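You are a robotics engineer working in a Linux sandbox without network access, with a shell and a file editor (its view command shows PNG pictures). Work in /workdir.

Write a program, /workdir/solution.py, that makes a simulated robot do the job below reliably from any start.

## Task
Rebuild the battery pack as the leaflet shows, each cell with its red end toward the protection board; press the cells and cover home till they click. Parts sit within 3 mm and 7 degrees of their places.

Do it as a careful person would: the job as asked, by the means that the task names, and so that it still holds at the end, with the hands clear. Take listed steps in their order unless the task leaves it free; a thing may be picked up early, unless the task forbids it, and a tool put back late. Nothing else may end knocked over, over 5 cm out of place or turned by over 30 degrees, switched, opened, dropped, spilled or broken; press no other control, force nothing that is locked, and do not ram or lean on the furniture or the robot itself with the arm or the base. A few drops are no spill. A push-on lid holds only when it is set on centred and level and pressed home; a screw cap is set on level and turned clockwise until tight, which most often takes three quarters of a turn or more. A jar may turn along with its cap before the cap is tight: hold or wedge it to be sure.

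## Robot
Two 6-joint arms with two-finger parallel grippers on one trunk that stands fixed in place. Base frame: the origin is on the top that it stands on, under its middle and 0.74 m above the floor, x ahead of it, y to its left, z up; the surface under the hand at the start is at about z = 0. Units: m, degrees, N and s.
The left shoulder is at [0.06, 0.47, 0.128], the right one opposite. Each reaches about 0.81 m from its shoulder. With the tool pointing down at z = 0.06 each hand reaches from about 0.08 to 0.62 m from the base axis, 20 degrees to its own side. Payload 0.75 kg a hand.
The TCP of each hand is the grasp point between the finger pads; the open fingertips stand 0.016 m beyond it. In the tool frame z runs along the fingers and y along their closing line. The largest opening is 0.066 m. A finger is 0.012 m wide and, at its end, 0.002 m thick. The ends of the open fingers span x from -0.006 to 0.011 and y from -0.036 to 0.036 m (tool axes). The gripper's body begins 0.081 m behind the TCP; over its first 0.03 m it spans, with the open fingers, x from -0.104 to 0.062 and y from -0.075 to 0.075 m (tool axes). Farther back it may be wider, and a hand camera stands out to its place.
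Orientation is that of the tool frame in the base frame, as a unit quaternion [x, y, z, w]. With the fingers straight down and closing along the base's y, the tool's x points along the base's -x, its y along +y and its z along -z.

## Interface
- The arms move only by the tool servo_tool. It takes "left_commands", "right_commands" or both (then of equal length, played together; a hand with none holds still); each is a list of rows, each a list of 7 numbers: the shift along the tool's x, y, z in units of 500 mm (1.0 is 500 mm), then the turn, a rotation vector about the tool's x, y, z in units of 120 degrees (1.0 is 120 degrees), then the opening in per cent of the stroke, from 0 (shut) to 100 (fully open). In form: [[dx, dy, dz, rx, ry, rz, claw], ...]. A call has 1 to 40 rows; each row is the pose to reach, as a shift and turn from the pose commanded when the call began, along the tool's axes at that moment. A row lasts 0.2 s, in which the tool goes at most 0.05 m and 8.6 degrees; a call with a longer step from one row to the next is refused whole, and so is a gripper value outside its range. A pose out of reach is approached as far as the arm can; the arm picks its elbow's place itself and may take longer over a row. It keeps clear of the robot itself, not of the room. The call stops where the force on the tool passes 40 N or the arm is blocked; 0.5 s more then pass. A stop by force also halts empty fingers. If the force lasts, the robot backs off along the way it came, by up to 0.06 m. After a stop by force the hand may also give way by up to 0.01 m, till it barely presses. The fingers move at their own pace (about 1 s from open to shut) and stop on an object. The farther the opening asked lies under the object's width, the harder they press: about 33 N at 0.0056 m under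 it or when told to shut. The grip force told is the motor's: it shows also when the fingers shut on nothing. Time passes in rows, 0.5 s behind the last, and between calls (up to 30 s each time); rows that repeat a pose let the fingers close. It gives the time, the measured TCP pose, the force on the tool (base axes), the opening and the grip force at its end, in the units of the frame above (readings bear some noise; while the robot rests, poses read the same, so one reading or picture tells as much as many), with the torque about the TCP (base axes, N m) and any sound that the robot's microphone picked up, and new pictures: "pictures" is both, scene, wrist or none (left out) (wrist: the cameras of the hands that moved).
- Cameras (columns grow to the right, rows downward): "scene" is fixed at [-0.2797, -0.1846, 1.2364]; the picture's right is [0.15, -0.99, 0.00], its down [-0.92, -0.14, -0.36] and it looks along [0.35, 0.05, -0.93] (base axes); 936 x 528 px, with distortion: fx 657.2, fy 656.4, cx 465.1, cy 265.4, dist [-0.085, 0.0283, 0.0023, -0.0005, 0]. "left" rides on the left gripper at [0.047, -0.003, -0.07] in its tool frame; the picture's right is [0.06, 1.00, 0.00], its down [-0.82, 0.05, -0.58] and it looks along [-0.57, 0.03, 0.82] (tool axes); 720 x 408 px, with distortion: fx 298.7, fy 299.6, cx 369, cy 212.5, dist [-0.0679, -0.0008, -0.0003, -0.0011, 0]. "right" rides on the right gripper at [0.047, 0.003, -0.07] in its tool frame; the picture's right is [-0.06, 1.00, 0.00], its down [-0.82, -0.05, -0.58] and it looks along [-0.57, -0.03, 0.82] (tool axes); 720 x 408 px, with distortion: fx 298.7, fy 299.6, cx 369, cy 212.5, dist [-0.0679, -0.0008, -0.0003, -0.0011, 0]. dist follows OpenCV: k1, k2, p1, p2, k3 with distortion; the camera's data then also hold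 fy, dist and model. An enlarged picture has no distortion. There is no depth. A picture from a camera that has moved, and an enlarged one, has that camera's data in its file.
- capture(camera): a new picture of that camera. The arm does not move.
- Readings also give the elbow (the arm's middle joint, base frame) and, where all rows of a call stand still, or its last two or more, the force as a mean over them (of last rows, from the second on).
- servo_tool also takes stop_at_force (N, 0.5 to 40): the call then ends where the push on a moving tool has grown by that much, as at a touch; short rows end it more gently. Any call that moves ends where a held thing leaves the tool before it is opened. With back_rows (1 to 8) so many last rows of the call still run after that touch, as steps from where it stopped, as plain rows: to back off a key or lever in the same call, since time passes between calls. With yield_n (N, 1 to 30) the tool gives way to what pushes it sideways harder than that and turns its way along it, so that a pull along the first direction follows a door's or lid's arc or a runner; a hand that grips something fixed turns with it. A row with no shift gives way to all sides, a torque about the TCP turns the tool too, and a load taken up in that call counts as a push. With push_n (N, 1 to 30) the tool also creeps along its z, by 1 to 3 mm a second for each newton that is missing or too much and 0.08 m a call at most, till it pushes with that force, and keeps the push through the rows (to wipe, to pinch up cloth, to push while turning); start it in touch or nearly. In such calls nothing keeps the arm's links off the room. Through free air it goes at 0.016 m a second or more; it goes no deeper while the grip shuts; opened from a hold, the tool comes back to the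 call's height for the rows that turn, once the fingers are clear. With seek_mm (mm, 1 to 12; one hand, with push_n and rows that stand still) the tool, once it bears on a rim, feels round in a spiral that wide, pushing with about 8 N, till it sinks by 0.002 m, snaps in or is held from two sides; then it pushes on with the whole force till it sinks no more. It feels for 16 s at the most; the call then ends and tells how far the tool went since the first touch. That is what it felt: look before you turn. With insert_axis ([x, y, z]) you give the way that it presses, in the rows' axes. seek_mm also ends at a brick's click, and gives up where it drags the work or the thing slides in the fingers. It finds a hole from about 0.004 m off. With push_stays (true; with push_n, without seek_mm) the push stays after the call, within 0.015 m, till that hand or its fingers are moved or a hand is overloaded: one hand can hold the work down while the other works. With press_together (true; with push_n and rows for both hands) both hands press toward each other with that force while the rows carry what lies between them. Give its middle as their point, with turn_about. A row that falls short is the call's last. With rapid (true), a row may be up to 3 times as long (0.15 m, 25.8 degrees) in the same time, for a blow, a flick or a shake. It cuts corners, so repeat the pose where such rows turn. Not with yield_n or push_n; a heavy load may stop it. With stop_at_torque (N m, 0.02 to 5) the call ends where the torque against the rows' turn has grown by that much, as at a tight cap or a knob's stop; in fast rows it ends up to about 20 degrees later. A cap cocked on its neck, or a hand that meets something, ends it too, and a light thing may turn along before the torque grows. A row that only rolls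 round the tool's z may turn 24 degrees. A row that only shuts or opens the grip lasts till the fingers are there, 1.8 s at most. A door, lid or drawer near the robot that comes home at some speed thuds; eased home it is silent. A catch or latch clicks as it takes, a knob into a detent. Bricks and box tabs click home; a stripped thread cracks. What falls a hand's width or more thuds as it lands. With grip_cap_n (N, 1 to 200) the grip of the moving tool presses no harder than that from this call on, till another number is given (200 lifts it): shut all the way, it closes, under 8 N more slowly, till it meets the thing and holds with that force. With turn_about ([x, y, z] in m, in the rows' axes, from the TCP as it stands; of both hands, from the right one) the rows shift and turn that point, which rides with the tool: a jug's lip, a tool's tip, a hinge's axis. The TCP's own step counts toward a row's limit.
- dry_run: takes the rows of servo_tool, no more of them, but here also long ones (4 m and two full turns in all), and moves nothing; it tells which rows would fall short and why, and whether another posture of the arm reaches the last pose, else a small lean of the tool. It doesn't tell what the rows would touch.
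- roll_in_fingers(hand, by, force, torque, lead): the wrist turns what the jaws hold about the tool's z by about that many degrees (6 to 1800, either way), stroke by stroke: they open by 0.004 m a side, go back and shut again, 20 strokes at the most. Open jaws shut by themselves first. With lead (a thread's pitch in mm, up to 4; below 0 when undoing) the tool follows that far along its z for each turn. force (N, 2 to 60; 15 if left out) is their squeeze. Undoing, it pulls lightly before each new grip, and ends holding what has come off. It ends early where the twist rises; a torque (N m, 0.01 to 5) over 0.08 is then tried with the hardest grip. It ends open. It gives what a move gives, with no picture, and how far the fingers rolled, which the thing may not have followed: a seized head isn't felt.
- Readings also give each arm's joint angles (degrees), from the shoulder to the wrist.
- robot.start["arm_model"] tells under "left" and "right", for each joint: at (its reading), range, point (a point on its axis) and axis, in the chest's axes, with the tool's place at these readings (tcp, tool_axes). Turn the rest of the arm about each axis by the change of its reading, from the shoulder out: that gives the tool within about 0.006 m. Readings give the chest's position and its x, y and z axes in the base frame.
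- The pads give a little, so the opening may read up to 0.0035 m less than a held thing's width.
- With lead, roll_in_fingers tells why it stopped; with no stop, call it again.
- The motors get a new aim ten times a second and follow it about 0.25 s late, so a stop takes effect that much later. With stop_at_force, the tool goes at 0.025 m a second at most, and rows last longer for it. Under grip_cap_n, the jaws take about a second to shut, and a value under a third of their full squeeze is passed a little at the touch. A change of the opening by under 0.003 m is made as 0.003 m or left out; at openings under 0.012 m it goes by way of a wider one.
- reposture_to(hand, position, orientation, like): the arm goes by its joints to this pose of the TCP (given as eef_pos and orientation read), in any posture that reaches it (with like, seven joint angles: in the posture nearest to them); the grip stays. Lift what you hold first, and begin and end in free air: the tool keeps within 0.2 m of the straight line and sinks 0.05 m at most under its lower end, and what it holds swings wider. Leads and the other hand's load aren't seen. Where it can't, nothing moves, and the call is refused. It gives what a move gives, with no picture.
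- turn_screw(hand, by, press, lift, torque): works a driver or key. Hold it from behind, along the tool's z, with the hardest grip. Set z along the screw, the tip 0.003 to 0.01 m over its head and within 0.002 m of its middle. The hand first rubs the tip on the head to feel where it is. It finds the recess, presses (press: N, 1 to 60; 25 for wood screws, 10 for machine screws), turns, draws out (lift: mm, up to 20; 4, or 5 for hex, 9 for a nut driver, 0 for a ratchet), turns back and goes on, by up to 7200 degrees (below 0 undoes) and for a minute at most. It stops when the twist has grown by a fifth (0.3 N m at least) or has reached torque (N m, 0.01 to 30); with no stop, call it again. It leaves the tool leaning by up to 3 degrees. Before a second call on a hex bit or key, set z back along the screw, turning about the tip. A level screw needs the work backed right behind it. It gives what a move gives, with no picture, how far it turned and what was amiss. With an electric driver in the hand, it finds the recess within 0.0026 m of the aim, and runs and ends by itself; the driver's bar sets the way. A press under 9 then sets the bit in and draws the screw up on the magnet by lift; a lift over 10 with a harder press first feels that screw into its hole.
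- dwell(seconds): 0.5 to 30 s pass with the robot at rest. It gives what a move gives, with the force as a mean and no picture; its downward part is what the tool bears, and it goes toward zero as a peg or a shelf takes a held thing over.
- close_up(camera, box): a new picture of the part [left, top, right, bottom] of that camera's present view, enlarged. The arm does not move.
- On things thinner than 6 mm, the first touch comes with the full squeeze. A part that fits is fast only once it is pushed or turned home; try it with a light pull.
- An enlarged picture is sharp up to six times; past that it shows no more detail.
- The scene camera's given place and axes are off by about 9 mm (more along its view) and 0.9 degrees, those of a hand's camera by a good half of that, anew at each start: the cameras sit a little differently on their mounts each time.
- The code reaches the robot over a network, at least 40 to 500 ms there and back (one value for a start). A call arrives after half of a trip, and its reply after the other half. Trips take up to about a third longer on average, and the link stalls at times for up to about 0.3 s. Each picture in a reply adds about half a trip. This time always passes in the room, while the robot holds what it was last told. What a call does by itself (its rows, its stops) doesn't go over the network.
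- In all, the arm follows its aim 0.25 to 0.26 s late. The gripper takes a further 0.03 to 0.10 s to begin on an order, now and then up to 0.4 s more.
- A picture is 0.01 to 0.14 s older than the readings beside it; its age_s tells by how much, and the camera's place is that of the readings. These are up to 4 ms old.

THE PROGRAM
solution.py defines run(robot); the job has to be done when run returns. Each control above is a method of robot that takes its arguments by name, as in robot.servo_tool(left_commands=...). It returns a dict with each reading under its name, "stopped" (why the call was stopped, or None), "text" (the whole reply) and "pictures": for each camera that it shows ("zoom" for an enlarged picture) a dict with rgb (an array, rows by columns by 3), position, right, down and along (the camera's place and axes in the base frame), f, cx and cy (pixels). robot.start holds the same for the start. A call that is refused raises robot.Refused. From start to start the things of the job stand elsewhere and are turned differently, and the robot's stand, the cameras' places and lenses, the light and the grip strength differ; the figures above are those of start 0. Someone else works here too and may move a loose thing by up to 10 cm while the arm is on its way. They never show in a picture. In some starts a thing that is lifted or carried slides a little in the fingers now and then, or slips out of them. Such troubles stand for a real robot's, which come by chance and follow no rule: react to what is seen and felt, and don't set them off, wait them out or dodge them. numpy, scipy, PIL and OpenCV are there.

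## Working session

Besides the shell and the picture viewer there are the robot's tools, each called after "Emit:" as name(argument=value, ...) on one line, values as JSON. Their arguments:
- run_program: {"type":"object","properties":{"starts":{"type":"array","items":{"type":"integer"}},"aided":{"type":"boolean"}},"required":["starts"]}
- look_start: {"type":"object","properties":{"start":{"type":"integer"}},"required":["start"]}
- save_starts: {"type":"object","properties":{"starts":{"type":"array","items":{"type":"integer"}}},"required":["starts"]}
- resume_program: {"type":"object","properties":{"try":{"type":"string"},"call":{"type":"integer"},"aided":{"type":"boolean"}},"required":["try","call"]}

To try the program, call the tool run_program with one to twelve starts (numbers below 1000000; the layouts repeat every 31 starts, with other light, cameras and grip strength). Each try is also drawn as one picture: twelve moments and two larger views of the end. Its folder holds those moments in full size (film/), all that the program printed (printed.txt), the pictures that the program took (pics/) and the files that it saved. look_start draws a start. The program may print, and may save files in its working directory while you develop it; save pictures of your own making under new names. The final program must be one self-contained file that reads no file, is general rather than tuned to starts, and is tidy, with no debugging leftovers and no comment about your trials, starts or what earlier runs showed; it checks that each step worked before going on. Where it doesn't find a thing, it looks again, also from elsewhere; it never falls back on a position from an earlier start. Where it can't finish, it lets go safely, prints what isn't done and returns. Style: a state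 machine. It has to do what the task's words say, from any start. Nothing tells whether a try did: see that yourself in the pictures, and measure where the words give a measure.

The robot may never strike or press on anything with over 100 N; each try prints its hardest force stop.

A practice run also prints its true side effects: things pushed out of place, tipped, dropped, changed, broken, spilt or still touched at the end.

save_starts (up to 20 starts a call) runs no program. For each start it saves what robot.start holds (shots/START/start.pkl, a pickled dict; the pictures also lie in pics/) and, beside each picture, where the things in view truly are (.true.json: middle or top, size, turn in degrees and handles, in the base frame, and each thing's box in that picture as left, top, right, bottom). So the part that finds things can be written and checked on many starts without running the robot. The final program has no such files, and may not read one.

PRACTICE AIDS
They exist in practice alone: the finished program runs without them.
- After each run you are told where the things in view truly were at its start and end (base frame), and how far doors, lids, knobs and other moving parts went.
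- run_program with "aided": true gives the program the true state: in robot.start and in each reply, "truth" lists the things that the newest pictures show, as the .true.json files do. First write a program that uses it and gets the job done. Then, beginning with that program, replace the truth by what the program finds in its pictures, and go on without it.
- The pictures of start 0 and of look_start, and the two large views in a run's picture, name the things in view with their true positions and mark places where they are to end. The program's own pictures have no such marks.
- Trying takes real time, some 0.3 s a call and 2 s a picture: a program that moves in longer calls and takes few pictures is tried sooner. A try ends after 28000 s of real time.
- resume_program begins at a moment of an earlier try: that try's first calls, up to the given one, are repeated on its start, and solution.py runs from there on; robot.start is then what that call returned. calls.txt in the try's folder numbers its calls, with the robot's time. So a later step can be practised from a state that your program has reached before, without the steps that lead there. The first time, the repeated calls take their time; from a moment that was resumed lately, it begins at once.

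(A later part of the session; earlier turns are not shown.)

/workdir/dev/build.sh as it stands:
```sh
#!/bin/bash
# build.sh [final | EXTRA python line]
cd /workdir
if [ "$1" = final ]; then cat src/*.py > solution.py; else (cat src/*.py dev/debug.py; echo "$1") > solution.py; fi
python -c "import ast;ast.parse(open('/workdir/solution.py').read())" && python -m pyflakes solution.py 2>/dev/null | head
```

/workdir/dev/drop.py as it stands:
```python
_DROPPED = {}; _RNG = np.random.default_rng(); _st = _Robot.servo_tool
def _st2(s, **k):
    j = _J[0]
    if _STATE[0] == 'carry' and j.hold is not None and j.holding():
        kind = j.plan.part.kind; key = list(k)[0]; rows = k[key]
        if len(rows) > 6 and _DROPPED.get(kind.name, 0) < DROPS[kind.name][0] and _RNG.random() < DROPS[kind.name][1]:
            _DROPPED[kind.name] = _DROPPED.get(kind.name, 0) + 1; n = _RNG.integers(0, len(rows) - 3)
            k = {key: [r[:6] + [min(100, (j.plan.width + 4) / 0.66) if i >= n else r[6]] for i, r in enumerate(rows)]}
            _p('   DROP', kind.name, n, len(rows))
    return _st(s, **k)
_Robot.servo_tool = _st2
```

```bash
cd /workdir; cat src/40_arm.py src/60_sight.py
```

```text
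# ---------------------------------------------------------------- moving an arm with soft, sticky joints

ROW_UNITS = np.array([1 / 500] * 3 + [np.degrees(1) / 120] * 3)
PLAY = np.array([0.23, 0.62, 0.24, 0.12, 0.1, 0.25])  # degrees by which friction keeps each joint behind its aim
STIFFNESS = np.array([43, 350, 340, 12, 40, 12])  # N m a radian
BEARING = 11.0  # newtons upward, more than friction makes: the tool bears on something


class Arm:
    """One arm. 'q' holds the joints' readings and 'aim' the angles commanded; true poses are in the work frame."""

    def __init__(self, robot, side):
        self.robot, self.side = robot, side
        self.sign = 1 if side == "right" else -1
        self.chain = Chain(robot.start["arm_model"][side], robot.start)
        self.base, self.offsets = np.eye(4), np.zeros(6)
        self.read(robot.start)
        self.told_mount = self.mount = inv(self.chain.at(self.q)) @ View.of(robot.start["pictures"][side]).told
        self.aim, self.way, self.play = self.chain.zero.copy(), np.zeros(6), PLAY.copy()
        self.opening = STROKE
        self.clicked = self.parked = False

    def read(self, reply):
        """Takes the readings in; the TCP's place refines the rounded angles."""
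        rounded = np.array(reply[f"{self.side}_joint angles"], float)[MOVING]
        J = self.chain.jacobian(rounded)[:3]
        miss = np.array(reply[f"{self.side}_eef_pos"]) * 1000 - self.chain.at(rounded)[:3, 3]
        self.q = rounded + J.T @ np.linalg.solve(J @ J.T + 3 * np.eye(3), miss)
        self.width = reply[f"{self.side}_gripper_width"] * 1000
        self.bearing = reply[f"{self.side}_ft_force"][2] > BEARING

    def tool(self, q=None):
        return self.base @ self.chain.at((self.q if q is None else q) + self.offsets)

    def camera(self):
        return self.tool() @ self.mount

    def solve(self, T):
        return self.chain.solve(inv(self.base) @ T) - self.offsets

    def rows(self, aims):
        here = inv(self.chain.at(self.aim))
        steps = np.array([unstep(here @ T) for T in self.chain.at(aims)])
        for last, this in zip(steps[:, 3:], steps[1:, 3:]):
            if (this - last) @ unit(this) > np.pi:  # a turn goes on past half a circle
                this -= 2 * np.pi * unit(this)
        return {f"{self.side}_commands": [[*map(float, six * ROW_UNITS), 100 * self.opening / STROKE] for six in steps]}

    def reaches(self, path):
        """Whether the robot would let the arm take a path of joint angles."""
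        aims = path[np.linspace(0, len(path) - 1, min(len(path), 40)).astype(int)] + self.aim - self.q
        return "short" not in self.robot.dry_run(**self.rows(aims))["text"]

    def send(self, aims):
        """Plays one row for each set of angles; tells whether all of them were played."""
        reply = self.robot.servo_tool(**self.rows(np.array(aims)))
        self.read(reply)
        self.clicked |= "snap" in reply["text"] or "click" in reply["text"]
        whole = not reply["stopped"] and "short" not in reply["text"]
        self.aim, self.way = (np.array(aims[-1]), self.way) if whole else (self.q, np.zeros(6))
        return whole

    def follow(self, path):
        """Leads the readings along a path of joint angles, crossing each joint's play wherever it turns back."""
        if not np.isfinite(path).all():
            return False
        lead, last, aims = self.aim - self.q, self.q, []
        for q in path:
            way = np.where(np.abs(q - last) > 0.06, np.sign(q - last), 0)
            lead = lead + np.where(way != 0, way - self.way, 0) * self.play
            self.way, last = np.where(way != 0, way, self.way), np.where(way != 0, q, last)
            aims.append(np.clip(last + lead, *self.chain.limits.T))
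        aims.append(aims[-1])
        return all(self.send(part) for part in np.array_split(aims, -(-len(aims) // 20)))

    def nudge(self, q):
        """A small step, from which the arm learns the play of the joints that turn back."""
        before, lead, way = self.q, self.aim - self.q, self.way
        whole = self.follow([q])
        turned = (self.way * way < 0) & whole
        felt = 0.47 * self.way * (self.aim - self.q - lead)
        felt = np.where(np.abs(self.q - before) > 0.12, felt, np.maximum(1.15 * felt, self.play))
        self.play = np.where(turned, np.clip(0.7 * self.play + 0.3 * felt, 0.5 * PLAY, 1.8 * PLAY), self.play)

    def correction(self, miss, care):
        """The step of waist, shoulder and elbow that promises the least miss; a joint that turns back is less sure."""
        J = care[:, None] * (self.base[:3, :3] @ self.chain.jacobian(self.q)[:3])
        best = (np.sum((care * miss) ** 2), np.zeros(6))
        for joints in ([0], [1], [2], [0, 1], [0, 2], [1, 2], [0, 1, 2]):
            change = np.zeros(6)
            change[joints] = np.linalg.lstsq(J[:, joints], care * miss, rcond=None)[0]
            scatter = np.where(change != 0, 0.055 + 0.2 * self.play * (change * self.way < 0), 0)
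            cost = np.sum((care * miss - J @ change) ** 2) + np.sum((J * scatter) ** 2)
            if cost < best[0] and np.abs(change[joints]).min() > 0.06:
                best = (cost, change)
        return best[1]

    def settle(self, T, across=0.8, height=1.2, angle=1.2, tries=6):
        """Corrects what friction and sag have left of the way to a nearby pose; tells whether it got there."""
        care = across / np.array([across, across, height])
        for attempt in range(tries + 1):
            miss, turned = move(T, TIP) - move(self.tool(), TIP), gap(self.tool(), T)[1]
            if np.linalg.norm(care * miss) < across and turned < angle:
                return True
            change = self.solve(T) - self.q if turned > angle else self.correction(miss, care)
            if attempt == tries or self.bearing or not 0 < np.abs(change).max() < 8:
                return False
            self.nudge(self.q + change)

    def above(self, T):
        """How far the fingertips have stayed above those of a pose."""
        return (move(self.tool(), TIP) - move(T, TIP))[2]

    def lead_for(self, load):
        """The lead of each joint, in degrees, that makes the tool press down with a force."""
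        J = self.chain.jacobian(self.q)
        return -load * J[2] * np.degrees(1) ** 2 / 1000 / STIFFNESS

    def push(self, forces, jammed):
        """Presses down with one force after the other, up to the first after a click, but only lightly while the
        fingertips stay above the height 'jammed'. Gives the height that they came down to."""
        touch, start = self.aim, self.tool()
        for force in forces:
            last = self.clicked
            sunk = self.solve(raised(start, (self.tool() - start)[2, 3])) - self.solve(start)
            whole = self.send(np.linspace(self.aim, touch + sunk + self.lead_for(force), 3)[[1, 2, 2]])
            if last or not whole or (force > 20 and move(self.tool(), TIP)[2] > jammed):
                break
        lowest = move(self.tool(), TIP)[2]
        self.send(np.linspace(self.aim, touch, 4)[1:])
        return lowest

    def line(self, *poses, pace=8.0):
        """Joint angles along the straight ways through some poses."""
        steps = []
        for here, there in zip((self.tool(), *poses), poses):
            distance, angle = gap(here, there)
            count = int(max(distance / pace, angle / 4)) + 1
            steps += [blend(here, there, share) for share in np.linspace(0, 1, count + 1)[1:]]
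        return self.solve(np.array(steps))

    def glide(self, *poses, pace=8.0):
        return self.follow(self.line(*poses, pace=pace))

    def sweep(self, path):
        """Follows a long path in steps that fit a row, starting and ending gently."""
        poses = self.tool(path)
        gaps = np.array([gap(A, B) for A, B in zip(poses, poses[1:])])
        marks = np.r_[0, np.cumsum((gaps / (28, 6)).max(1) + 1e-6)]
        count = int(marks[-1]) + 1
        stops = np.r_[0.4, np.arange(1, count), count - 0.35, count - 0.1, count] * marks[-1] / count
        return self.follow(np.stack([np.interp(stops, marks, joint) for joint in path.T], 1))

    def grip(self, opening):
        self.opening = opening
        return self.send([self.aim] * 2)

    def look(self, points=None):
        """A picture of the hand's camera, enlarged to some points of the work frame if given."""
        return close_up(self.robot, self.side, None if points is None else move(inv(self.camera()), points))

    def blinds(self):
        """The fingers in the camera's frame."""
        return [solid.at(inv(self.mount)) for solid in fingers(self.width)]


class Calibration:
    """Works out where the base stands, and each arm's joint offsets and camera mount, from what the hands see."""

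    DOUBT = np.r_[15, 15, 0.5, 0.05, 0.05, 1.5, np.tile([2.0] * 6 + [4.0, 4.0, 9.0] + [0.5] * 3, 2)]
    FLOOR = np.diag((np.array([0.35] * 3 + [0.12] * 3) * DEGREES) ** 2)

    def __init__(self, arms, base):
        self.arms, self.base = arms, base
        self.sights, self.tips = [], {}
        self.x = np.zeros(len(self.DOUBT))
        self.adopt(self.x)

    def adopt(self, x):
        for arm, own in zip(self.arms, x[6:].reshape(2, 12)):
            arm.base = self.base @ step(x[:6] * DEGREES)
            arm.offsets, arm.mount = own[:6], arm.told_mount @ step(own[6:] * DEGREES)

    def rebase(self, T):
        self.base = T @ self.base
        self.adopt(self.x)

    def add(self, arm, fit):
        spread = np.linalg.inv(fit.firmness + 1e-4 * np.eye(6)) + self.FLOOR
        self.sights.append((arm, arm.q, inv(fit.T @ fit.hinge), fit.hinge, np.linalg.inv(np.linalg.cholesky(spread))))
        self.solve()

    def add_tip(self, arm, fit):
        if fit.good(self.tips[arm].support if arm in self.tips else 0.8):
            self.tips[arm] = fit
            self.solve()

    def count(self, arm):
        return sum(sight[0] is arm for sight in self.sights)

    def sure(self, arm):
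        """Whether an arm has had enough sights, its fingertips were seen well, and all of it agrees."""
        seen = self.count(arm) >= 5 and arm in self.tips and self.tips[arm].good(0.95)
        return seen and np.abs(self.misses(self.x)[len(self.x):]).max() < 4

    def misses(self, x):
        self.adopt(x)
        sights = [weight @ unstep(seen @ inv(arm.tool(q) @ arm.mount) @ hinge) for arm, q, seen, hinge, weight in self.sights]
        tips = [(move(inv(arm.mount), TIP) - move(fit.T, TIP)) / 0.15 for arm, fit in self.tips.items()]
        return np.concatenate([x / self.DOUBT, *sights, *tips])

    def solve(self):
        self.x = least_squares(self.misses, self.x, loss="soft_l1", f_scale=2.0, x_scale=self.DOUBT, max_nfev=15,
                               ftol=1e-4).x
        self.adopt(self.x)


# ---------------------------------------------------------------- recognising things

TABLE = ((-340, 400), (-330, 240))
# For each kind: the grain of the search in mm, its step in degrees, and how much of the outlines of its
# first two solids has to be found.
SEARCH = {CELLS: (2.0, 10, (0.5, 0.5)), COVERS: (4.0, 4, (0.65, 0.5)), PCBS: (1.5, 10, (0.65, 0.3))}
ON_SIDE = pose((0, 0, 9), turn(EX, -104.4))  # how the protection board may lie after a fall


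def surround(T, solids, margin):
    """The corners of a box round a shape at a pose."""
    corners = np.vstack([solid.corners for solid in solids])
    return move(T, block(*np.c_[corners.min(0) - (margin, margin, 0), corners.max(0) + (margin, margin, 0)]).corners)


def area_corners(area):
    return block(*area, (0, 40)).corners


def toward(eye, T, height):
    """A pose, moved along the line of sight to another height."""
    return pose((eye - T[:3, 3]) * (height - T[2, 3]) / (eye[2] - T[2, 3])) @ T


def convincing(fit, kind):
    return fit.whole(0.5, 16) and all(fit.good(least, 8, fit.owner == k) for k, least in enumerate(SEARCH[kind][2]))


def find_shell(view, camera, pack, area, facing):
    """The shell's pose in an area of the frame in which the camera is given, or None."""
    fits = [fit_outline(view, pack + [KIT_BOARD], inv(camera) @ T, [10, 10, 8, 0.7, 0.7, 4], [6, 4, 3, 2], spacing=3)
            for _, T in hunt(view, camera, JIG, area, 0, 3.0, facing + np.arange(-15, 16, 3), 3)]
    fits = [fit for fit in fits if fit.good(0.6, 40, fit.owner < len(pack))]
    return camera @ max(fits, key=lambda fit: fit.support).T if fits else None


def find_fixture(view, camera, solids, area, blinds=()):
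    """The pose of a large thing that stands in an area of the table, or None."""
    T = inv(camera) @ pose((*np.mean(area, 1), 0))
    T = slide(view, solids, T, np.ptp(area, axis=1) / 2, np.arange(-9, 9.1, 1.5), pitch=3, blockers=blinds)
    fit = fit_outline(view, solids, T, [5, 5, 0.5, 0.1, 0.1, 2], [6, 4, 3], blinds, spacing=3)
    return camera @ fit.T if fit.good(0.38) else None


def find_parts(view, camera, kind, area, blinds=(), depth=1.0, fallen=False):
    """The parts of a kind that a picture shows in an area, the surest first; 'depth' is the doubt about their height."""
    grain, angle, _ = SEARCH[kind]
    eye, found = camera[:3, 3], []
    for stance in [pose((0, 0, kind.rest))] + [ON_SIDE] * (fallen and kind is PCBS):
        height, attitude = stance[2, 3], pose(axes=stance[:3, :3])
        solids = [solid.at(attitude) for solid in kind.solids]
        for score, T in hunt(view, camera, solids[:2], area, height + 3, grain, np.arange(0, 360, angle), 12):
            T = inv(camera) @ toward(eye, T, height + floor(T[:3, 3]))
            fit = fit_outline(view, solids, T, [6, 6, depth, 0.5, depth, 6], [6, 4, 3, 2, 1.5], blinds, spacing=2)
            if convincing(fit, kind):
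                found.append((score * fit.support ** 3, Part(kind, camera @ fit.T @ attitude)))
    return [part for _, part in sorted(found, key=lambda pair: -pair[0])]


def best_fit(fits):
    """The pose that the best of some fits gives, if it is good enough; no more are made after a very good one."""
    best = None
    for fit in fits:
        if fit.whole(best.support if best else 0.6):
            best = fit
        if fit.whole(0.75):
            break
    return best and best.T


def refine_part(view, camera, part, blinds):
    """A part's pose from a close picture, or None if it isn't near where it was thought to be.
    It may lie higher or lower, and lean on something; against dark things only the cover's label shows."""
    kind, level = part.kind, raised(flattened(part.T), part.T[2, 3])
    doubt = [6, 6, 6, 0.5 if kind.round else 6, 6, 6]
    slopes = [turn(EY, side * 9) for side in SIDES] + [turn(EX, side * 18) for side in SIDES if not kind.round]
    guesses = [(None, lifts) for lifts in ((-4, 0, 4), (8, 12, 16, 20), (-8, -12))] + [(axes, (-4, 0, 4, 8)) for axes in slopes]

    def attempt(axes, lifts, solids):
        attitude = pose(axes=axes) @ inv(level) @ part.T
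        T = slide(view, [solid.at(attitude) for solid in solids], inv(camera) @ level, (12, 12), (-8, -4, 0, 4, 8), lifts,
                  2, blinds)
        return fit_outline(view, solids, T @ attitude, doubt, [4, 3, 2, 1, 1, 0.7], blinds, spacing=3)

    looks = (COVER, COVER[1:]) if kind is COVERS else (kind.solids,)
    T = best_fit(attempt(*guess, solids) for guess in guesses for solids in looks)
    if T is None:
        return None
    T, eye = camera @ T, camera[:3, 3]
    return toward(eye, T, max(T[2, 3], kind.rest + min(floor(T[:3, 3]), BOARD_TOP)))


def refine_held(view, arm, kind, held):
    """A held part's pose in the tool's frame, where it may have slid or swung between the fingers; or None."""
    blinds, doubt = arm.blinds(), [4, 2, 4, 0.5 if kind.round else 4, 6, 3]
    swung = [inv(arm.mount) @ pose(TIP, turn(EY, swing)) @ pose(-TIP) @ held for swing in (0, -12, 12, -25, 25)]
    starts = chain(swung[:1], (slide(view, kind.solids, T, (24, 2), (0,), (-8, -4, 0, 4), 2, blinds) for T in swung))
    T = best_fit(fit_outline(view, kind.solids, T, doubt, [3, 2, 1.5, 1, 0.7], blinds, spacing=3) for T in starts)
    return None if T is None else arm.mount @ T


def fit_shell(view, arm, solids, search, load=()):
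    """The shell in a hand's picture, looked for up to 'search' mm from where the arm's readings put it."""
    camera, blinds = arm.camera(), arm.blinds() + list(load)
    ray = camera[:3, :3] @ (0, -0.4, 1)
    pivot = np.array([np.clip(camera[0, 3] + ray[0] * (15 - camera[2, 3]) / ray[2], -110, 110), 0, 15])
    if not search:
        return fit_outline(view, solids, inv(camera), [2] * 3 + [0.6] * 3, [3, 2, 1.5, 1, 1], blinds, pivot)
    T = slide(view, solids, inv(camera), (search, search), (-4, 0, 4), np.linspace(-1, 1, 5) * min(search / 2, 16), 3.0,
              blinds, pivot)
    return fit_outline(view, solids, T, [15] * 3 + [5] * 3, [8, 8, 6, 4, 2, 1, 1], blinds, pivot, 5)


def fit_fingertips(views, arm):
    """The fingers in the camera's frame. They are what stays dark in all of some pictures."""
    solids, first = fingers(arm.width), views[0]
    view = View(np.max([view.rgb for view in views], 0), first.f, first.centre, first.told)
    starts = [slide(view, solids, pose((0, 0, depth)) @ inv(arm.told_mount), (13.5, 13.5), pitch=1.5, pivot=TIP)
              for depth in range(-24, 33, 4)]
    fits = [fit_outline(view, solids, T, [5] * 3 + [0.5] * 3, [3, 2, 1, 0.7], pivot=TIP, spacing=2) for T in starts]
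    return max(fits, key=lambda fit: fit.support)


def find_seated(view, camera, seat, blinds):
    """The pose of a part that a picture shows in a seat, the right way round, or None."""
    fit = fit_outline(view, seat.kind.solids, inv(camera) @ seat.poses[0], [2] * 6, [2, 1.5, 1, 1], blinds, spacing=2)
    return camera @ fit.T if fit.whole(0.68) else None
```

```bash
cd /workdir; cat src/50_plan.py; cat dev/debug.py dev/lg.sh
```

```text
# ---------------------------------------------------------------- choosing grips, ways into seats, and routes

HOVER = 42.0  # the hand looks at a part from this far before it takes hold
LIFT = 45.0
SLACK = 7.0  # by how much the fingers open wider than a part
SHALLOWEST = 9  # by how much a grip may stay short of its full depth
FAR = 15.0  # clearances count up to here
RELAY = 40.0  # the cost of putting a part down on its way, to take a better hold


def grips(width, height, depth, offsets, pitches, yaws=(0, 180), twists=(0,), cost=0.0):
    """Ways to take hold of a part. Fingers that come with a twist turn it on the table as they shut."""
    return [(hand((offset, 0, height), yaw + twist, pitch) @ pose((0, 0, depth)),
             hand((offset, 0, height), yaw, pitch) @ pose((0, 0, depth)), width, twist, cost + (offset / 10) ** 2 + abs(twist))
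            for yaw, twist, pitch, offset in product(yaws, twists, pitches, offsets)]


class Kind:
    """A sort of part: its looks, its bulk, the height of its origin as it lies, and the ways to take hold of it.
    For each there is the tool's pose in the part's frame before the fingers shut ('grips') and after ('holds').
    It may be set down at any of its 'rolls'; for a round part they are all the same."""

    def __init__(self, name, solids, bulk, rest, options, rolls=(0,), is_round=False):
        self.name, self.solids, self.bulk, self.rest, self.round = name, solids, bulk, rest, is_round
        self.grips, self.holds, self.widths, self.twists, self.costs = map(np.array, zip(*options))
        self.openings = np.minimum(self.widths + SLACK + 0.6 * np.abs(self.twists), STROKE)
        self.rolls = np.array([pose(axes=turn(EX, roll)) for roll in rolls])
        self.leans = self.rolls if is_round else np.eye(4)[None]
        self.points = np.vstack([np.linspace(a, b, int(np.linalg.norm(b - a) / 12) + 2)
                                 for solid in bulk for a, b in solid.corners[solid.all_edges()]])


GENTLE, ANY = range(-40, 41, 8), range(-56, 57, 4)
STEEP = [pitch for pitch in ANY if abs(pitch) >= 32]
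CELLS = Kind("cell", CELL, [rod([(-32.5, 9.4), (32.5, 9.4)], sides=8)], 9.1,
             grips(18, 0, 7, (0, -8, 8, -16, 16, -24, 24), GENTLE)
             + grips(18, 0, 7, (0, -20, 20), STEEP, twists=(0, -20, 20, -40, 40), cost=6), range(-54, 55, 6), True)
PCBS = Kind("protection board", PCB, PCB[:2], 0.0,
            grips(9, 9, 0, (0,), ANY) + grips(22, 9, 0, (0,), ANY, (-90, 90), cost=2)
            + grips(9, 11, 0, (0,), ANY, twists=(-15, 15, -30, 30, -45, 45))
            + grips(22, 13, 3, (0,), np.outer(SIDES, range(60, 81, 4)).ravel(), (-90, 90), cost=2), (0, -18, 18, -34, 34))
COVERS = Kind("cover", COVER, COVER[:1], 0.0, grips(58, 6, 0, (0, -12, 12, -24, 24, -40, 40), GENTLE))


class Part:
    def __init__(self, kind, T):
        self.kind, self.T = kind, unrolled(T) if kind.round else T

    def bulk(self):
        return [solid.at(self.T) for solid in self.kind.bulk]

    def astray(self):
        """Whether the part lies on the shell."""
        return any(floor(point) > BOARD_TOP for point in move(self.T, self.kind.points))


def unrolled(T, up=EZ):
    """A round part's pose, turned about its x so that its z points up as far as it can."""
    across = unit(np.cross(up, T[:3, 0]))
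    return pose(T[:3, 3], np.c_[T[:3, 0], across, np.cross(T[:3, 0], across)])


class Seat:
    """A place for a part. Each of its ways is a row of the part's poses: it hovers at the first, and is in free air
    for the first 'free' of them. Laid in, it stands no more than 'proud' above its pose; pressed, it has a 'top'."""

    def __init__(self, name, kind, stage, poses, ways, free, proud, top=None):
        self.name, self.kind, self.stage, self.poses, self.ways = name, kind, stage, poses, np.array(ways)
        self.free, self.proud, self.top = free, proud, top
        self.filled, self.clicked, self.tries, self.presses = False, False, 0, 0

    def holds(self, T, across=2.5, height=2.5, angle=4.5):
        """Whether a part at a pose, if any, lies in the seat."""
        if T is None:
            return False
        T = Part(self.kind, T).T
        shift = T[:3, 3] - self.poses[0][:3, 3]
        return np.hypot(*shift[:2]) < across and shift[2] < height and min(gap(T, home)[1] for home in self.poses) < angle


def straight_ways(poses, heights):
    return [[raised(T, height) for height in heights] for T in poses]


def cell_ways(x, y):
    """A cell goes in with one end low, is slid till that end meets its contact, and is then laid level."""
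    steps = ((-2.5, 57, 10), (-2.5, 47, 10), (-2.5, 37.5, 10), (5.5, 37.5, 10), (5.5, 33.5, 3), (4, 30.5, 0), (1, 27, 0))
    return [[pose((x + end * shift, y, z), turn(EY, end * slope) @ turn(EX, lean)) for shift, z, slope in steps]
            for end in SIDES for lean in range(-24, 25, 6)]


def leaflet_seats():
    """The seats in the leaflet's order: the board, the far row of cells, the near row, the cover."""
    pegs, lid = [pose((104.1, 0, 18), turn(EZ, side * 90)) for side in SIDES], [pose((0, 0, 19))]
    cells = [Seat(f"cell {k + 1} of the {row} row", CELLS, stage, [pose((x, y, 26))], cell_ways(x, y), 3, 8.0, 33.0)
             for stage, row, y in ((1, "far", ROW_Y), (2, "near", -ROW_Y)) for k, x in enumerate(SLOT_X)]
    return [Seat("protection board", PCBS, 0, pegs, straight_ways(pegs, (26, 11, 8, -3)), 3, 3.5), *cells,
            Seat("cover", COVERS, 3, lid, straight_ways(lid, (36, 22, 14, 9, -3)), 4, 3.5, 37.5)]


def floor(place):
    """The height at which things lie at a place: in the shell, on the kit board or on the table."""
    x, y = np.abs(place[:2])
    return 21.0 if x < 121 and y < 29 else BOARD_TOP if x < 220 and y < 120 else 0.0


def clearance(solids, poses, points):
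    """For each of an array of poses, how near the points that ride on it come to any of the solids."""
    flat = poses.reshape(-1, 4, 4).astype(np.float32)
    placed = points.astype(np.float32) @ flat[:, :3, :3].transpose(0, 2, 1) + flat[:, None, :3, 3]
    placed = np.ascontiguousarray(placed.reshape(-1, 3).T)
    least = np.full(placed.shape[1], FAR)
    low, high = placed.min(1, initial=1e9), placed.max(1, initial=-1e9)
    for solid in solids:
        start, end = solid.corners.min(0) - FAR, solid.corners.max(0) + FAR
        if (start < high).all() and (end > low).all():
            near = np.flatnonzero(placed[2] < end[2])
            near = near[((placed[:, near].T > start) & (placed[:, near].T < end)).all(1)]
            least[near] = np.minimum(least[near], solid.depth(placed[:, near].T))
    return least.reshape(len(flat), len(points)).min(1).reshape(poses.shape[:-2])


def tilt(poses):
    return np.degrees(np.arccos(np.clip(-poses[..., 2, 2], -1, 1)))


def crowding(room, comfort, least):
    """The cost of a clearance."""
    return np.where(room > least, 6 * np.maximum(1 - room / comfort, 0) ** 2, np.inf)


class Bench:
    """What stands where, and what the hands can do about it."""

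    def __init__(self, arms):
        self.arms, self.seats, self.loose, self.fixtures = arms, leaflet_seats(), [], {}
        self.barred = []

    def placed(self):
        return [Part(seat.kind, seat.poses[0]) for seat in self.seats if seat.filled]

    def pack(self):
        """The looks of the shell with all that it holds."""
        return SHELL + [solid.at(part.T) for part in self.placed() for solid in part.kind.solids]

    def wanted(self, kind):
        return sum(seat.kind is kind and not seat.filled for seat in self.seats)

    def firm(self):
        """What a hand must never touch on its way."""
        parts = [solid for part in self.placed() for solid in part.bulk()]
        return parts + self.fixtures.get("leaflet", LEAFLET_ZONE) + UPRIGHTS + [solid.at(self.arms[0].base) for solid in ROBOT]

    def yielding(self, but=None):
        """What a finger may edge aside a little, where there is no other way to a part."""
        return [solid for part in self.loose if part is not but for solid in part.bulk()] + self.fixtures.get("tray", [])

    def obstacles(self, but=None):
        return self.firm() + self.yielding(but)

    def strain(self, arm, poses):
        """The cost of poses that stretch the arm, bring a joint near its end, or are like one that it would not reach."""
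        q = arm.solve(poses)
        room = arm.chain.room(q)
        for owner, T in self.barred:
            if owner is arm:
                room[np.abs((poses - T)[..., :3, :] * (60, 60, 60, 1)).max((-1, -2)) < 10] = 0
        return np.where(room > 1, np.maximum(3 - room, 0) ** 2 + np.maximum(3 - q[..., 2] / 20, 0) ** 2, np.inf)

    def grasps(self, part):
        """The tool's poses for each lean and grip of a part, and what they cost each arm."""
        kind = part.kind
        poses = part.T @ kind.leans[:, None] @ kind.grips
        course = np.array([poses, poses @ pose((0, 0, -HOVER)), raised(poses, LIFT)])
        reached = np.isfinite([self.strain(arm, course).max(0) for arm in self.arms]).any(0)
        allowed = reached & (tilt(poses) < 58) & ~((kind.twists != 0) & part.astray())
        cost = np.where(allowed, (tilt(poses) / 15) ** 2 + kind.costs, np.inf)
        for width, opening in set(zip(kind.widths, kind.openings)):
            mine = np.isfinite(cost) & (kind.widths == width) & (kind.openings == opening)
            opened = hand_points(opening)
            inner, outer = fingertip_points(width, width + 3), fingertip_points(opening, opening + SLACK)
            chosen, back = poses[mine], np.zeros(mine.sum())
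            for _ in range(SHALLOWEST + 1):
                blocked = (clearance(GROUND, chosen, inner) < 0.3) | (clearance(GROUND, raised(chosen, 3), outer) < 0)
                chosen[blocked] = chosen[blocked] @ pose((0, 0, -1))
                back += blocked
            extra = np.where(back > SHALLOWEST, np.inf, back ** 2 / 6 + 5 * np.maximum(back - 5, 0))
            sound = np.isfinite(extra)
            for solids, points, comfort, least in ((self.firm(), opened, 6, -1), (self.yielding(part), opened, 6, -9),
                                                   (GROUND, opened[24:], 3, -1)):
                extra[sound] += crowding(clearance(solids, chosen[sound], points), comfort, least)
            poses[mine] = chosen
            cost[mine] += extra
        course = np.array([poses, poses @ pose((0, 0, -HOVER)), raised(poses, LIFT)])
        return poses, {arm: cost + self.strain(arm, course).max(0) for arm in self.arms}

    def layings(self, seat, holds, widths, but=None):
        """What each way into a seat costs each arm, for each of some poses of the tool in the part's frame."""
        course = seat.ways[:, None, [0, 2, -1]] @ holds[:, None]
        cost = (tilt(course).max(-1) / 12) ** 2
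        for width in set(widths):
            mine = (widths == width) & (cost < 20)
            room = clearance(self.obstacles(but), raised(course[mine][:, -1], 2), hand_points(min(width + 5, STROKE)))
            cost[mine] += crowding(room, 2, -1)
        cost[cost >= 20] = np.inf
        return {arm: cost + self.strain(arm, course).max(-1) for arm in self.arms}

    def best(self, part, grasps, seat, layings):
        """The cheapest plan for one part and one seat."""
        poses, costs = grasps
        plans = []
        for arm in self.arms:
            total = costs[arm] + np.minimum(layings[arm].min(0), RELAY)
            lean, grip = np.unravel_index(total.argmin(), total.shape)
            plans.append(Plan(total[lean, grip], arm, part, seat, poses[lean, grip], grip))
        return min(plans, key=lambda plan: plan.cost)

    def ready(self, seat):
        """Whether it is a seat's turn, and nothing lies in the way."""
        due = all(other.filled for other in self.seats if other.stage < seat.stage)
        return due and not any(part.astray() for part in self.loose)

    def plans(self):
        """Shares the loose parts out among the empty seats; gives the plans for the next stage, the best first.
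        A part that lies astray on the shell goes before all others."""
        astray = [part for part in self.loose if part.astray()][:1]
        first = next(seat for seat in self.seats if not seat.filled and all(seat.kind is part.kind for part in astray))
        kind, last = first.kind, first.stage if astray else np.inf
        seats = [seat for seat in self.seats if seat.kind is kind and not seat.filled and seat.stage <= last]
        grasps = {part: self.grasps(part) for part in astray or self.loose if part.kind is kind}
        layings = {seat: self.layings(seat, kind.holds, kind.widths, *astray) for seat in seats}
        table = [[self.best(part, grasps[part], seat, layings[seat]) for seat in seats] for part in grasps]
        costs = np.reshape([min(plan.cost, 100) * (1.05 if plan.seat.stage == first.stage else 1)
                            for row in table for plan in row], (-1, len(seats)))
        shared = [table[row][column] for row, column in zip(*linear_sum_assignment(costs))]
        return sorted((plan for plan in shared if plan.seat.stage == first.stage), key=lambda plan: plan.cost)

    def replan(self, plan):
        """The best plan for the same part and seat, now that the part is known better; a grip like the last is favoured."""
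        poses, costs = self.grasps(plan.part)
        change = np.abs((poses - plan.grasp)[..., :3, :] * (60, 60, 60, 1)).max((-1, -2))
        costs = {arm: cost + np.minimum(change / 12, 2) + 2 * (arm is not plan.arm) for arm, cost in costs.items()}
        kind = plan.part.kind
        return self.best(plan.part, (poses, costs), plan.seat, self.layings(plan.seat, kind.holds, kind.widths, plan.part))

    def cheapest(self, poses, costs, opening, arms):
        """Of some poses of an empty hand, the best one that is clear, and the arm for it."""
        room = clearance(self.obstacles() + GROUND, poses, hand_points(opening))
        totals = np.array([costs + crowding(room, FAR, 5) + self.strain(arm, poses) + 2 * arm.parked for arm in arms])
        number, index = np.unravel_index(totals.argmin(), totals.shape)
        return (arms[number], poses[index]) if np.isfinite(totals.min()) else (None, None)

    def vantage(self, point, distance):
        """An arm and a pose from which its camera sees a point from above, clear of the fingers."""
        poses = np.array([hand((0, 0, 0), *angles) for angles in product(range(0, 360, 45), *[range(-30, 31, 15)] * 2)])
        cameras = poses @ self.arms[0].mount
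        rays = cameras[:, :3, :3] @ unit((0, -0.3, 1))
        poses[:, :3, 3] += point - distance * rays - cameras[:, :3, 3]
        return self.cheapest(poses, (tilt(poses) / 20) ** 2 + 12 * (1 + rays[:, 2]), STROKE, self.arms)

    def resting_place(self, plan, hold):
        """The held part's pose at a free, flat spot from which one of the hands can bring it to its seat."""
        kind = plan.part.kind
        spots = np.array([pose((x, y, kind.rest + floor((x, y))), turn(EZ, yaw))
                          for x, y, yaw in product(range(-280, 301, 30), range(-200, 101, 30), range(0, 360, 45))])
        flat = np.array([len({floor(corner) for corner in move(T, kind.bulk[0].corners)}) == 1 for T in spots])
        spots = spots[flat & (clearance(GROUND, raised(spots, 2), kind.points) > 1)
                      & (clearance(self.obstacles(), spots, kind.points) > 12)]
        central = kind.costs == 0
        layings = self.layings(plan.seat, kind.grips[central], kind.widths[central])
        again = spots[:, None] @ kind.grips[central]
        onward = np.min([self.strain(arm, again) + (tilt(again) / 15) ** 2 + layings[arm].min(0) for arm in self.arms],
                        (0, 2))
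        poses = spots[:, None] @ kind.rolls
        cost = (np.minimum(onward, RELAY) + np.linalg.norm((spots - plan.arm.tool())[:, :3, 3], axis=1) / 100)[:, None]
        cost = cost + (tilt(poses @ hold) / 15) ** 2 + self.strain(plan.arm, poses @ hold)
        cost += self.strain(plan.arm, raised(poses @ hold, LIFT)) + (0 if kind.round else 60 * kind.rolls[:, 1, 2] ** 2)
        sound, points = np.isfinite(cost), hand_points(min(plan.width + SLACK, STROKE))
        cost[sound] += (crowding(clearance(self.obstacles(), poses[sound] @ hold, points), 10, 3)
                        + crowding(clearance(GROUND, poses[sound] @ hold, points), 1, -2.5))
        return poses.reshape(-1, 4, 4)[cost.argmin()] if np.isfinite(cost.min(initial=np.inf)) else None

    def route(self, arm, goal, load):
        """Joint angles on the way to a posture: even in the joints, bowed up or aside as far as it takes to be clear."""
        solids = self.obstacles() + GROUND
        points = np.vstack([hand_points(max(arm.width, arm.opening)), load])
        shares = np.linspace(0, 1, 49)
        even = arm.tool(arm.q + shares[:, None] * (goal - arm.q))
        need = min(10, *clearance(solids, even[[0, -1]], points)) - 1
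        bow = np.sin(np.minimum(2 * np.minimum(shares, 1 - shares) / 0.6, 1) * np.pi / 2)
        best = (min(need, 0), None)
        for aside, up in sorted(product((0, -30, 30, -70, 70, -120), (0, 12, 25, 45, 80, 130)), key=np.linalg.norm):
            poses = even.copy()
            poses[:, 1:3, 3] += np.outer(bow, (aside, up))
            path = arm.solve(poses)
            reached = arm.chain.room(path).min() > min(0.3, *arm.chain.room(path[[0, -1]])) - 0.01
            if reached and np.abs(np.diff(path, axis=0)).max() < 20:
                room = clearance(solids, poses, points).min()
                if room > need:
                    return path
                best = max(best, (room, path), key=lambda option: option[0])
        return best[1]


class Plan:
    """An arm takes a part at a pose of the tool, with one of its kind's grips, and brings it to a seat."""

    def __init__(self, cost, arm, part, seat, grasp, grip):
        self.cost, self.arm, self.part, self.seat, self.grasp = cost, arm, part, seat, grasp
        self.width, self.twist, self.opening = part.kind.widths[grip], part.kind.twists[grip], part.kind.openings[grip]
        self.misses = 0


# ================= dev logging (not part of the final program)
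import pickle as _pk, re as _re, time as _time, traceback as _tb, io as _io
np.set_printoptions(precision=1, suppress=True, linewidth=200)
_LOG, _OUT, _J, _N, _T = [], [], [], [0], []
def _p(*a): _OUT.append(' '.join(x if isinstance(x, str) else ('%.2f' % x if isinstance(x, (float, np.floating)) else str(x)) for x in a))
def _xt(r): return [l for l in r['text'].split('\n') if not _re.match(r'(left|right)_(eef_pos|orientation|ft_force|moment|gripper_width|finger_force|joint angles|elbow|mean force):|time:|stops so far|chest |(left|right) joints allow', l)]
def _f(T): return '(%.1f %.1f %.1f|y%.1f p%.1f r%.1f)' % (*T[:3, 3], heading(T[:3, 0]), np.degrees(np.arcsin(T[2, 0])), np.degrees(np.arcsin(T[2, 1])))
def _h(T): return '(%.1f %.1f %.1f|t%.0f)' % (*move(T, TIP), tilt(T))
class _Robot:
    def __init__(s, r): s.r, s.start, s.Refused, s.last = r, r.start, r.Refused, None
    def servo_tool(s, **k):
        _N[0] += 1
        if _N[0] > globals().get('MAX_CALLS', 750): raise RuntimeError('dev cap')
        try: t = _time.time(); r = s.r.servo_tool(**k); _T.append(('s', len(list(k.values())[0]), _time.time() - t, r['time']))
        except s.Refused as e: _p('   REFUSED', str(e)[:200]); raise
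        s.last = r; side = list(k)[0].split('_')[0]; F = np.array(r[side + '_ft_force'])
        if _xt(r) or r['stopped'] or np.linalg.norm(F) > 22: _p('   ! call', _N[0], side, r['stopped'], str(_xt(r))[:260], F)
        return r
    def dry_run(s, **k):
        _N[0] += 1; t = _time.time(); r = s.r.dry_run(**k); _T.append(('d', len(list(k.values())[0]), _time.time() - t, 0))
        if 'short' in r['text']: _p('   dry', r['text'][:300])
        return r
    def close_up(s, **k):
        _N[0] += 1; t = _time.time(); r = s.r.close_up(**k); _T.append((k['camera'], r['pictures']['zoom']['f'], _time.time() - t, 0)); p = dict(r['pictures']['zoom']); p['rgb'] = cv2.imencode('.jpg', np.ascontiguousarray(p['rgb']), [1, 96, cv2.IMWRITE_JPEG_SAMPLING_FACTOR, cv2.IMWRITE_JPEG_SAMPLING_FACTOR_444])[1]
        e = dict(name=_STATE[0], camera=k['camera'], pic=p, truth=r.get('truth'), scene=_J[0].scene, base=_J[0].arms[0].base)
        for a in _J[0].arms:
            if a.side == k['camera']: e.update(q=a.q, w=a.width, tool=a.tool(), mount=a.mount, hold=_J[0].hold)
        e['placed'] = [(x.kind.name, x.T) for x in _J[0].bench.placed()]; e['loose'] = [(x.kind.name, x.T) for x in _J[0].bench.loose]
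        if _J[0].plan: e['part'] = (_J[0].plan.part.kind.name, _J[0].plan.part.T)
        _LOG.append(e); _p('   pic', len(_LOG) - 1, k['camera'], 'f%.0f' % p['f']); return r
_STATE = ['']
def _wrap_state(name):
    fn = getattr(Job, name)
    def w(s):
        _STATE[0] = name; t = _time.process_time(); _p('>', name, 'call', _N[0]); nxt = fn(s)
        if name == 'choose' and s.plan: _p('   plan', s.plan.seat.name, s.plan.arm.side, s.plan.cost, _f(s.plan.part.T), _h(s.plan.grasp), 'try', s.plan.seat.tries, 'twist', s.plan.twist)
        if name in ('survey', 'search', 'look_around'): _p('   loose', *[x.kind.name[:2] + _f(x.T) for x in s.bench.loose])
        if name == 'approach' and s.plan: _p('   plan', s.plan.arm.side, s.plan.cost, _h(s.plan.grasp))
        if name == 'grasp': _p('   width', s.plan.arm.width, 'held', _f(inv(s.hold)) if s.hold is not None else None)
        if name == 'calibrate': _p('   x', s.calibration.x, 'res', np.abs(s.calibration.misses(s.calibration.x)[30:]).max())
        _SEQ.append(name); _CPU[name] = _CPU.get(name, 0) + _time.process_time() - t
        return nxt
    setattr(Job, name, w)
_SEQ, _CPU = [], {}
for _n in 'begin scout survey calibrate search choose reconsider inspect take_aim approach look_around grasp carry lay back_off press check recover finish'.split():
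    if hasattr(Job, _n): _wrap_state(_n)
_kc = Job.keep_centred
def _kc2(s, shell, tol):
    r = _kc(s, shell, tol)
    if r is not shell: _p('   RECENTRED', _f(shell))
    return r
Job.keep_centred = _kc2
_fo = fit_outline; _FITS = []
def fit_outline(*a, **k):
    f = _fo(*a, **k); _FITS.append(f); return f
def _wrap_fn(name, show):
    fn = globals()[name]
    def w(*a, **k):
        _FITS.clear(); r = fn(*a, **k); _p('  ', name, show(r, *a), *['%.2f/%d(e%.2f/%d)' % (f.support, len(f.found), f.found[f.ends].mean() if f.ends.any() else 0, f.ends.sum()) for f in _FITS[:6]]); return r
    globals()[name] = w
_o = lambda r, *a: None if r is None else _f(r)
_wrap_fn('refine_part', _o); _wrap_fn('refine_held', _o); _wrap_fn('find_fixture', _o); _wrap_fn('find_shell', _o)
_wrap_fn('fit_shell', lambda r, v, arm, *a: unstep(inv(r.hinge) @ arm.camera() @ r.T @ r.hinge) / DEGREES)
_wrap_fn('fit_fingertips', lambda r, *a: move(r.T, TIP)); _wrap_fn('find_seated', lambda r, v, c, seat, b: '%s %s %s' % (seat.holds(r), seat.name, _f(c @ _FITS[-1].T)))
def _wrap_arm(name, show):
    fn = getattr(Arm, name)
    def w(s, *a, **k):
        r = fn(s, *a, **k); _p('     ', name, r, *show(s, *a)); return r
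    setattr(Arm, name, w)
_F = lambda s: np.array((_J[0].robot.last or _J[0].robot.start)[s.side + '_ft_force'])
_wrap_arm('settle', lambda s, T, *a: (move(s.tool(), TIP) - move(T, TIP), gap(s.tool(), T)[1]))
_wrap_arm('glide', lambda s, *T: (_h(s.tool()), move(s.tool(), TIP) - move(T[-1], TIP), _F(s)))
_wrap_arm('grip', lambda s, o: (o, s.width, _h(s.tool())))
_wrap_arm('lead_for', lambda s, o: (o, _h(s.tool()), _F(s)))
def run(robot):
    t0 = _time.time(); j = Job(_Robot(robot)); _J.append(j)
    if 'STOP_AT' in globals(): setattr(Job, STOP_AT, lambda s: s.finish)
    try: j.run()
    except Exception: _p(_tb.format_exc()); print(_tb.format_exc()[-300:])
    finally:
        _p('cpu', str({k: round(v) for k, v in _CPU.items()}))
        open('log.txt', 'w').write('\n'.join(_OUT) + '\n'); _pk.dump(_LOG, open('log.pkl', 'wb')); _pk.dump((t0, _time.time(), _T), open('time.pkl', 'wb'))
        print(''.join(x[:2] + ' ' for x in _SEQ if x not in ('grasp', 'carry', 'lay', 'approach')), len(_LOG), 'pics', _N[0], 'calls')
#!/bin/bash
# lg.sh RUN START : filtered log
grep -v "glide True\|settle True\|lead_for \|pic \|width" /workdir/runs/$(printf %03d $1)_start$2/log.txt
```

```bash
cd /workdir/dev; ./build.sh "$(cat drop.py)
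DROPS = {'cell': (0, 0.3), 'protection board': (3, 1), 'cover': (2, 1)}"; tail -3 ../solution.py
```

```text
    return _st(s, **k)
_Robot.servo_tool = _st2
DROPS = {'cell': (0, 0.3), 'protection board': (3, 1), 'cover': (2, 1)}
```

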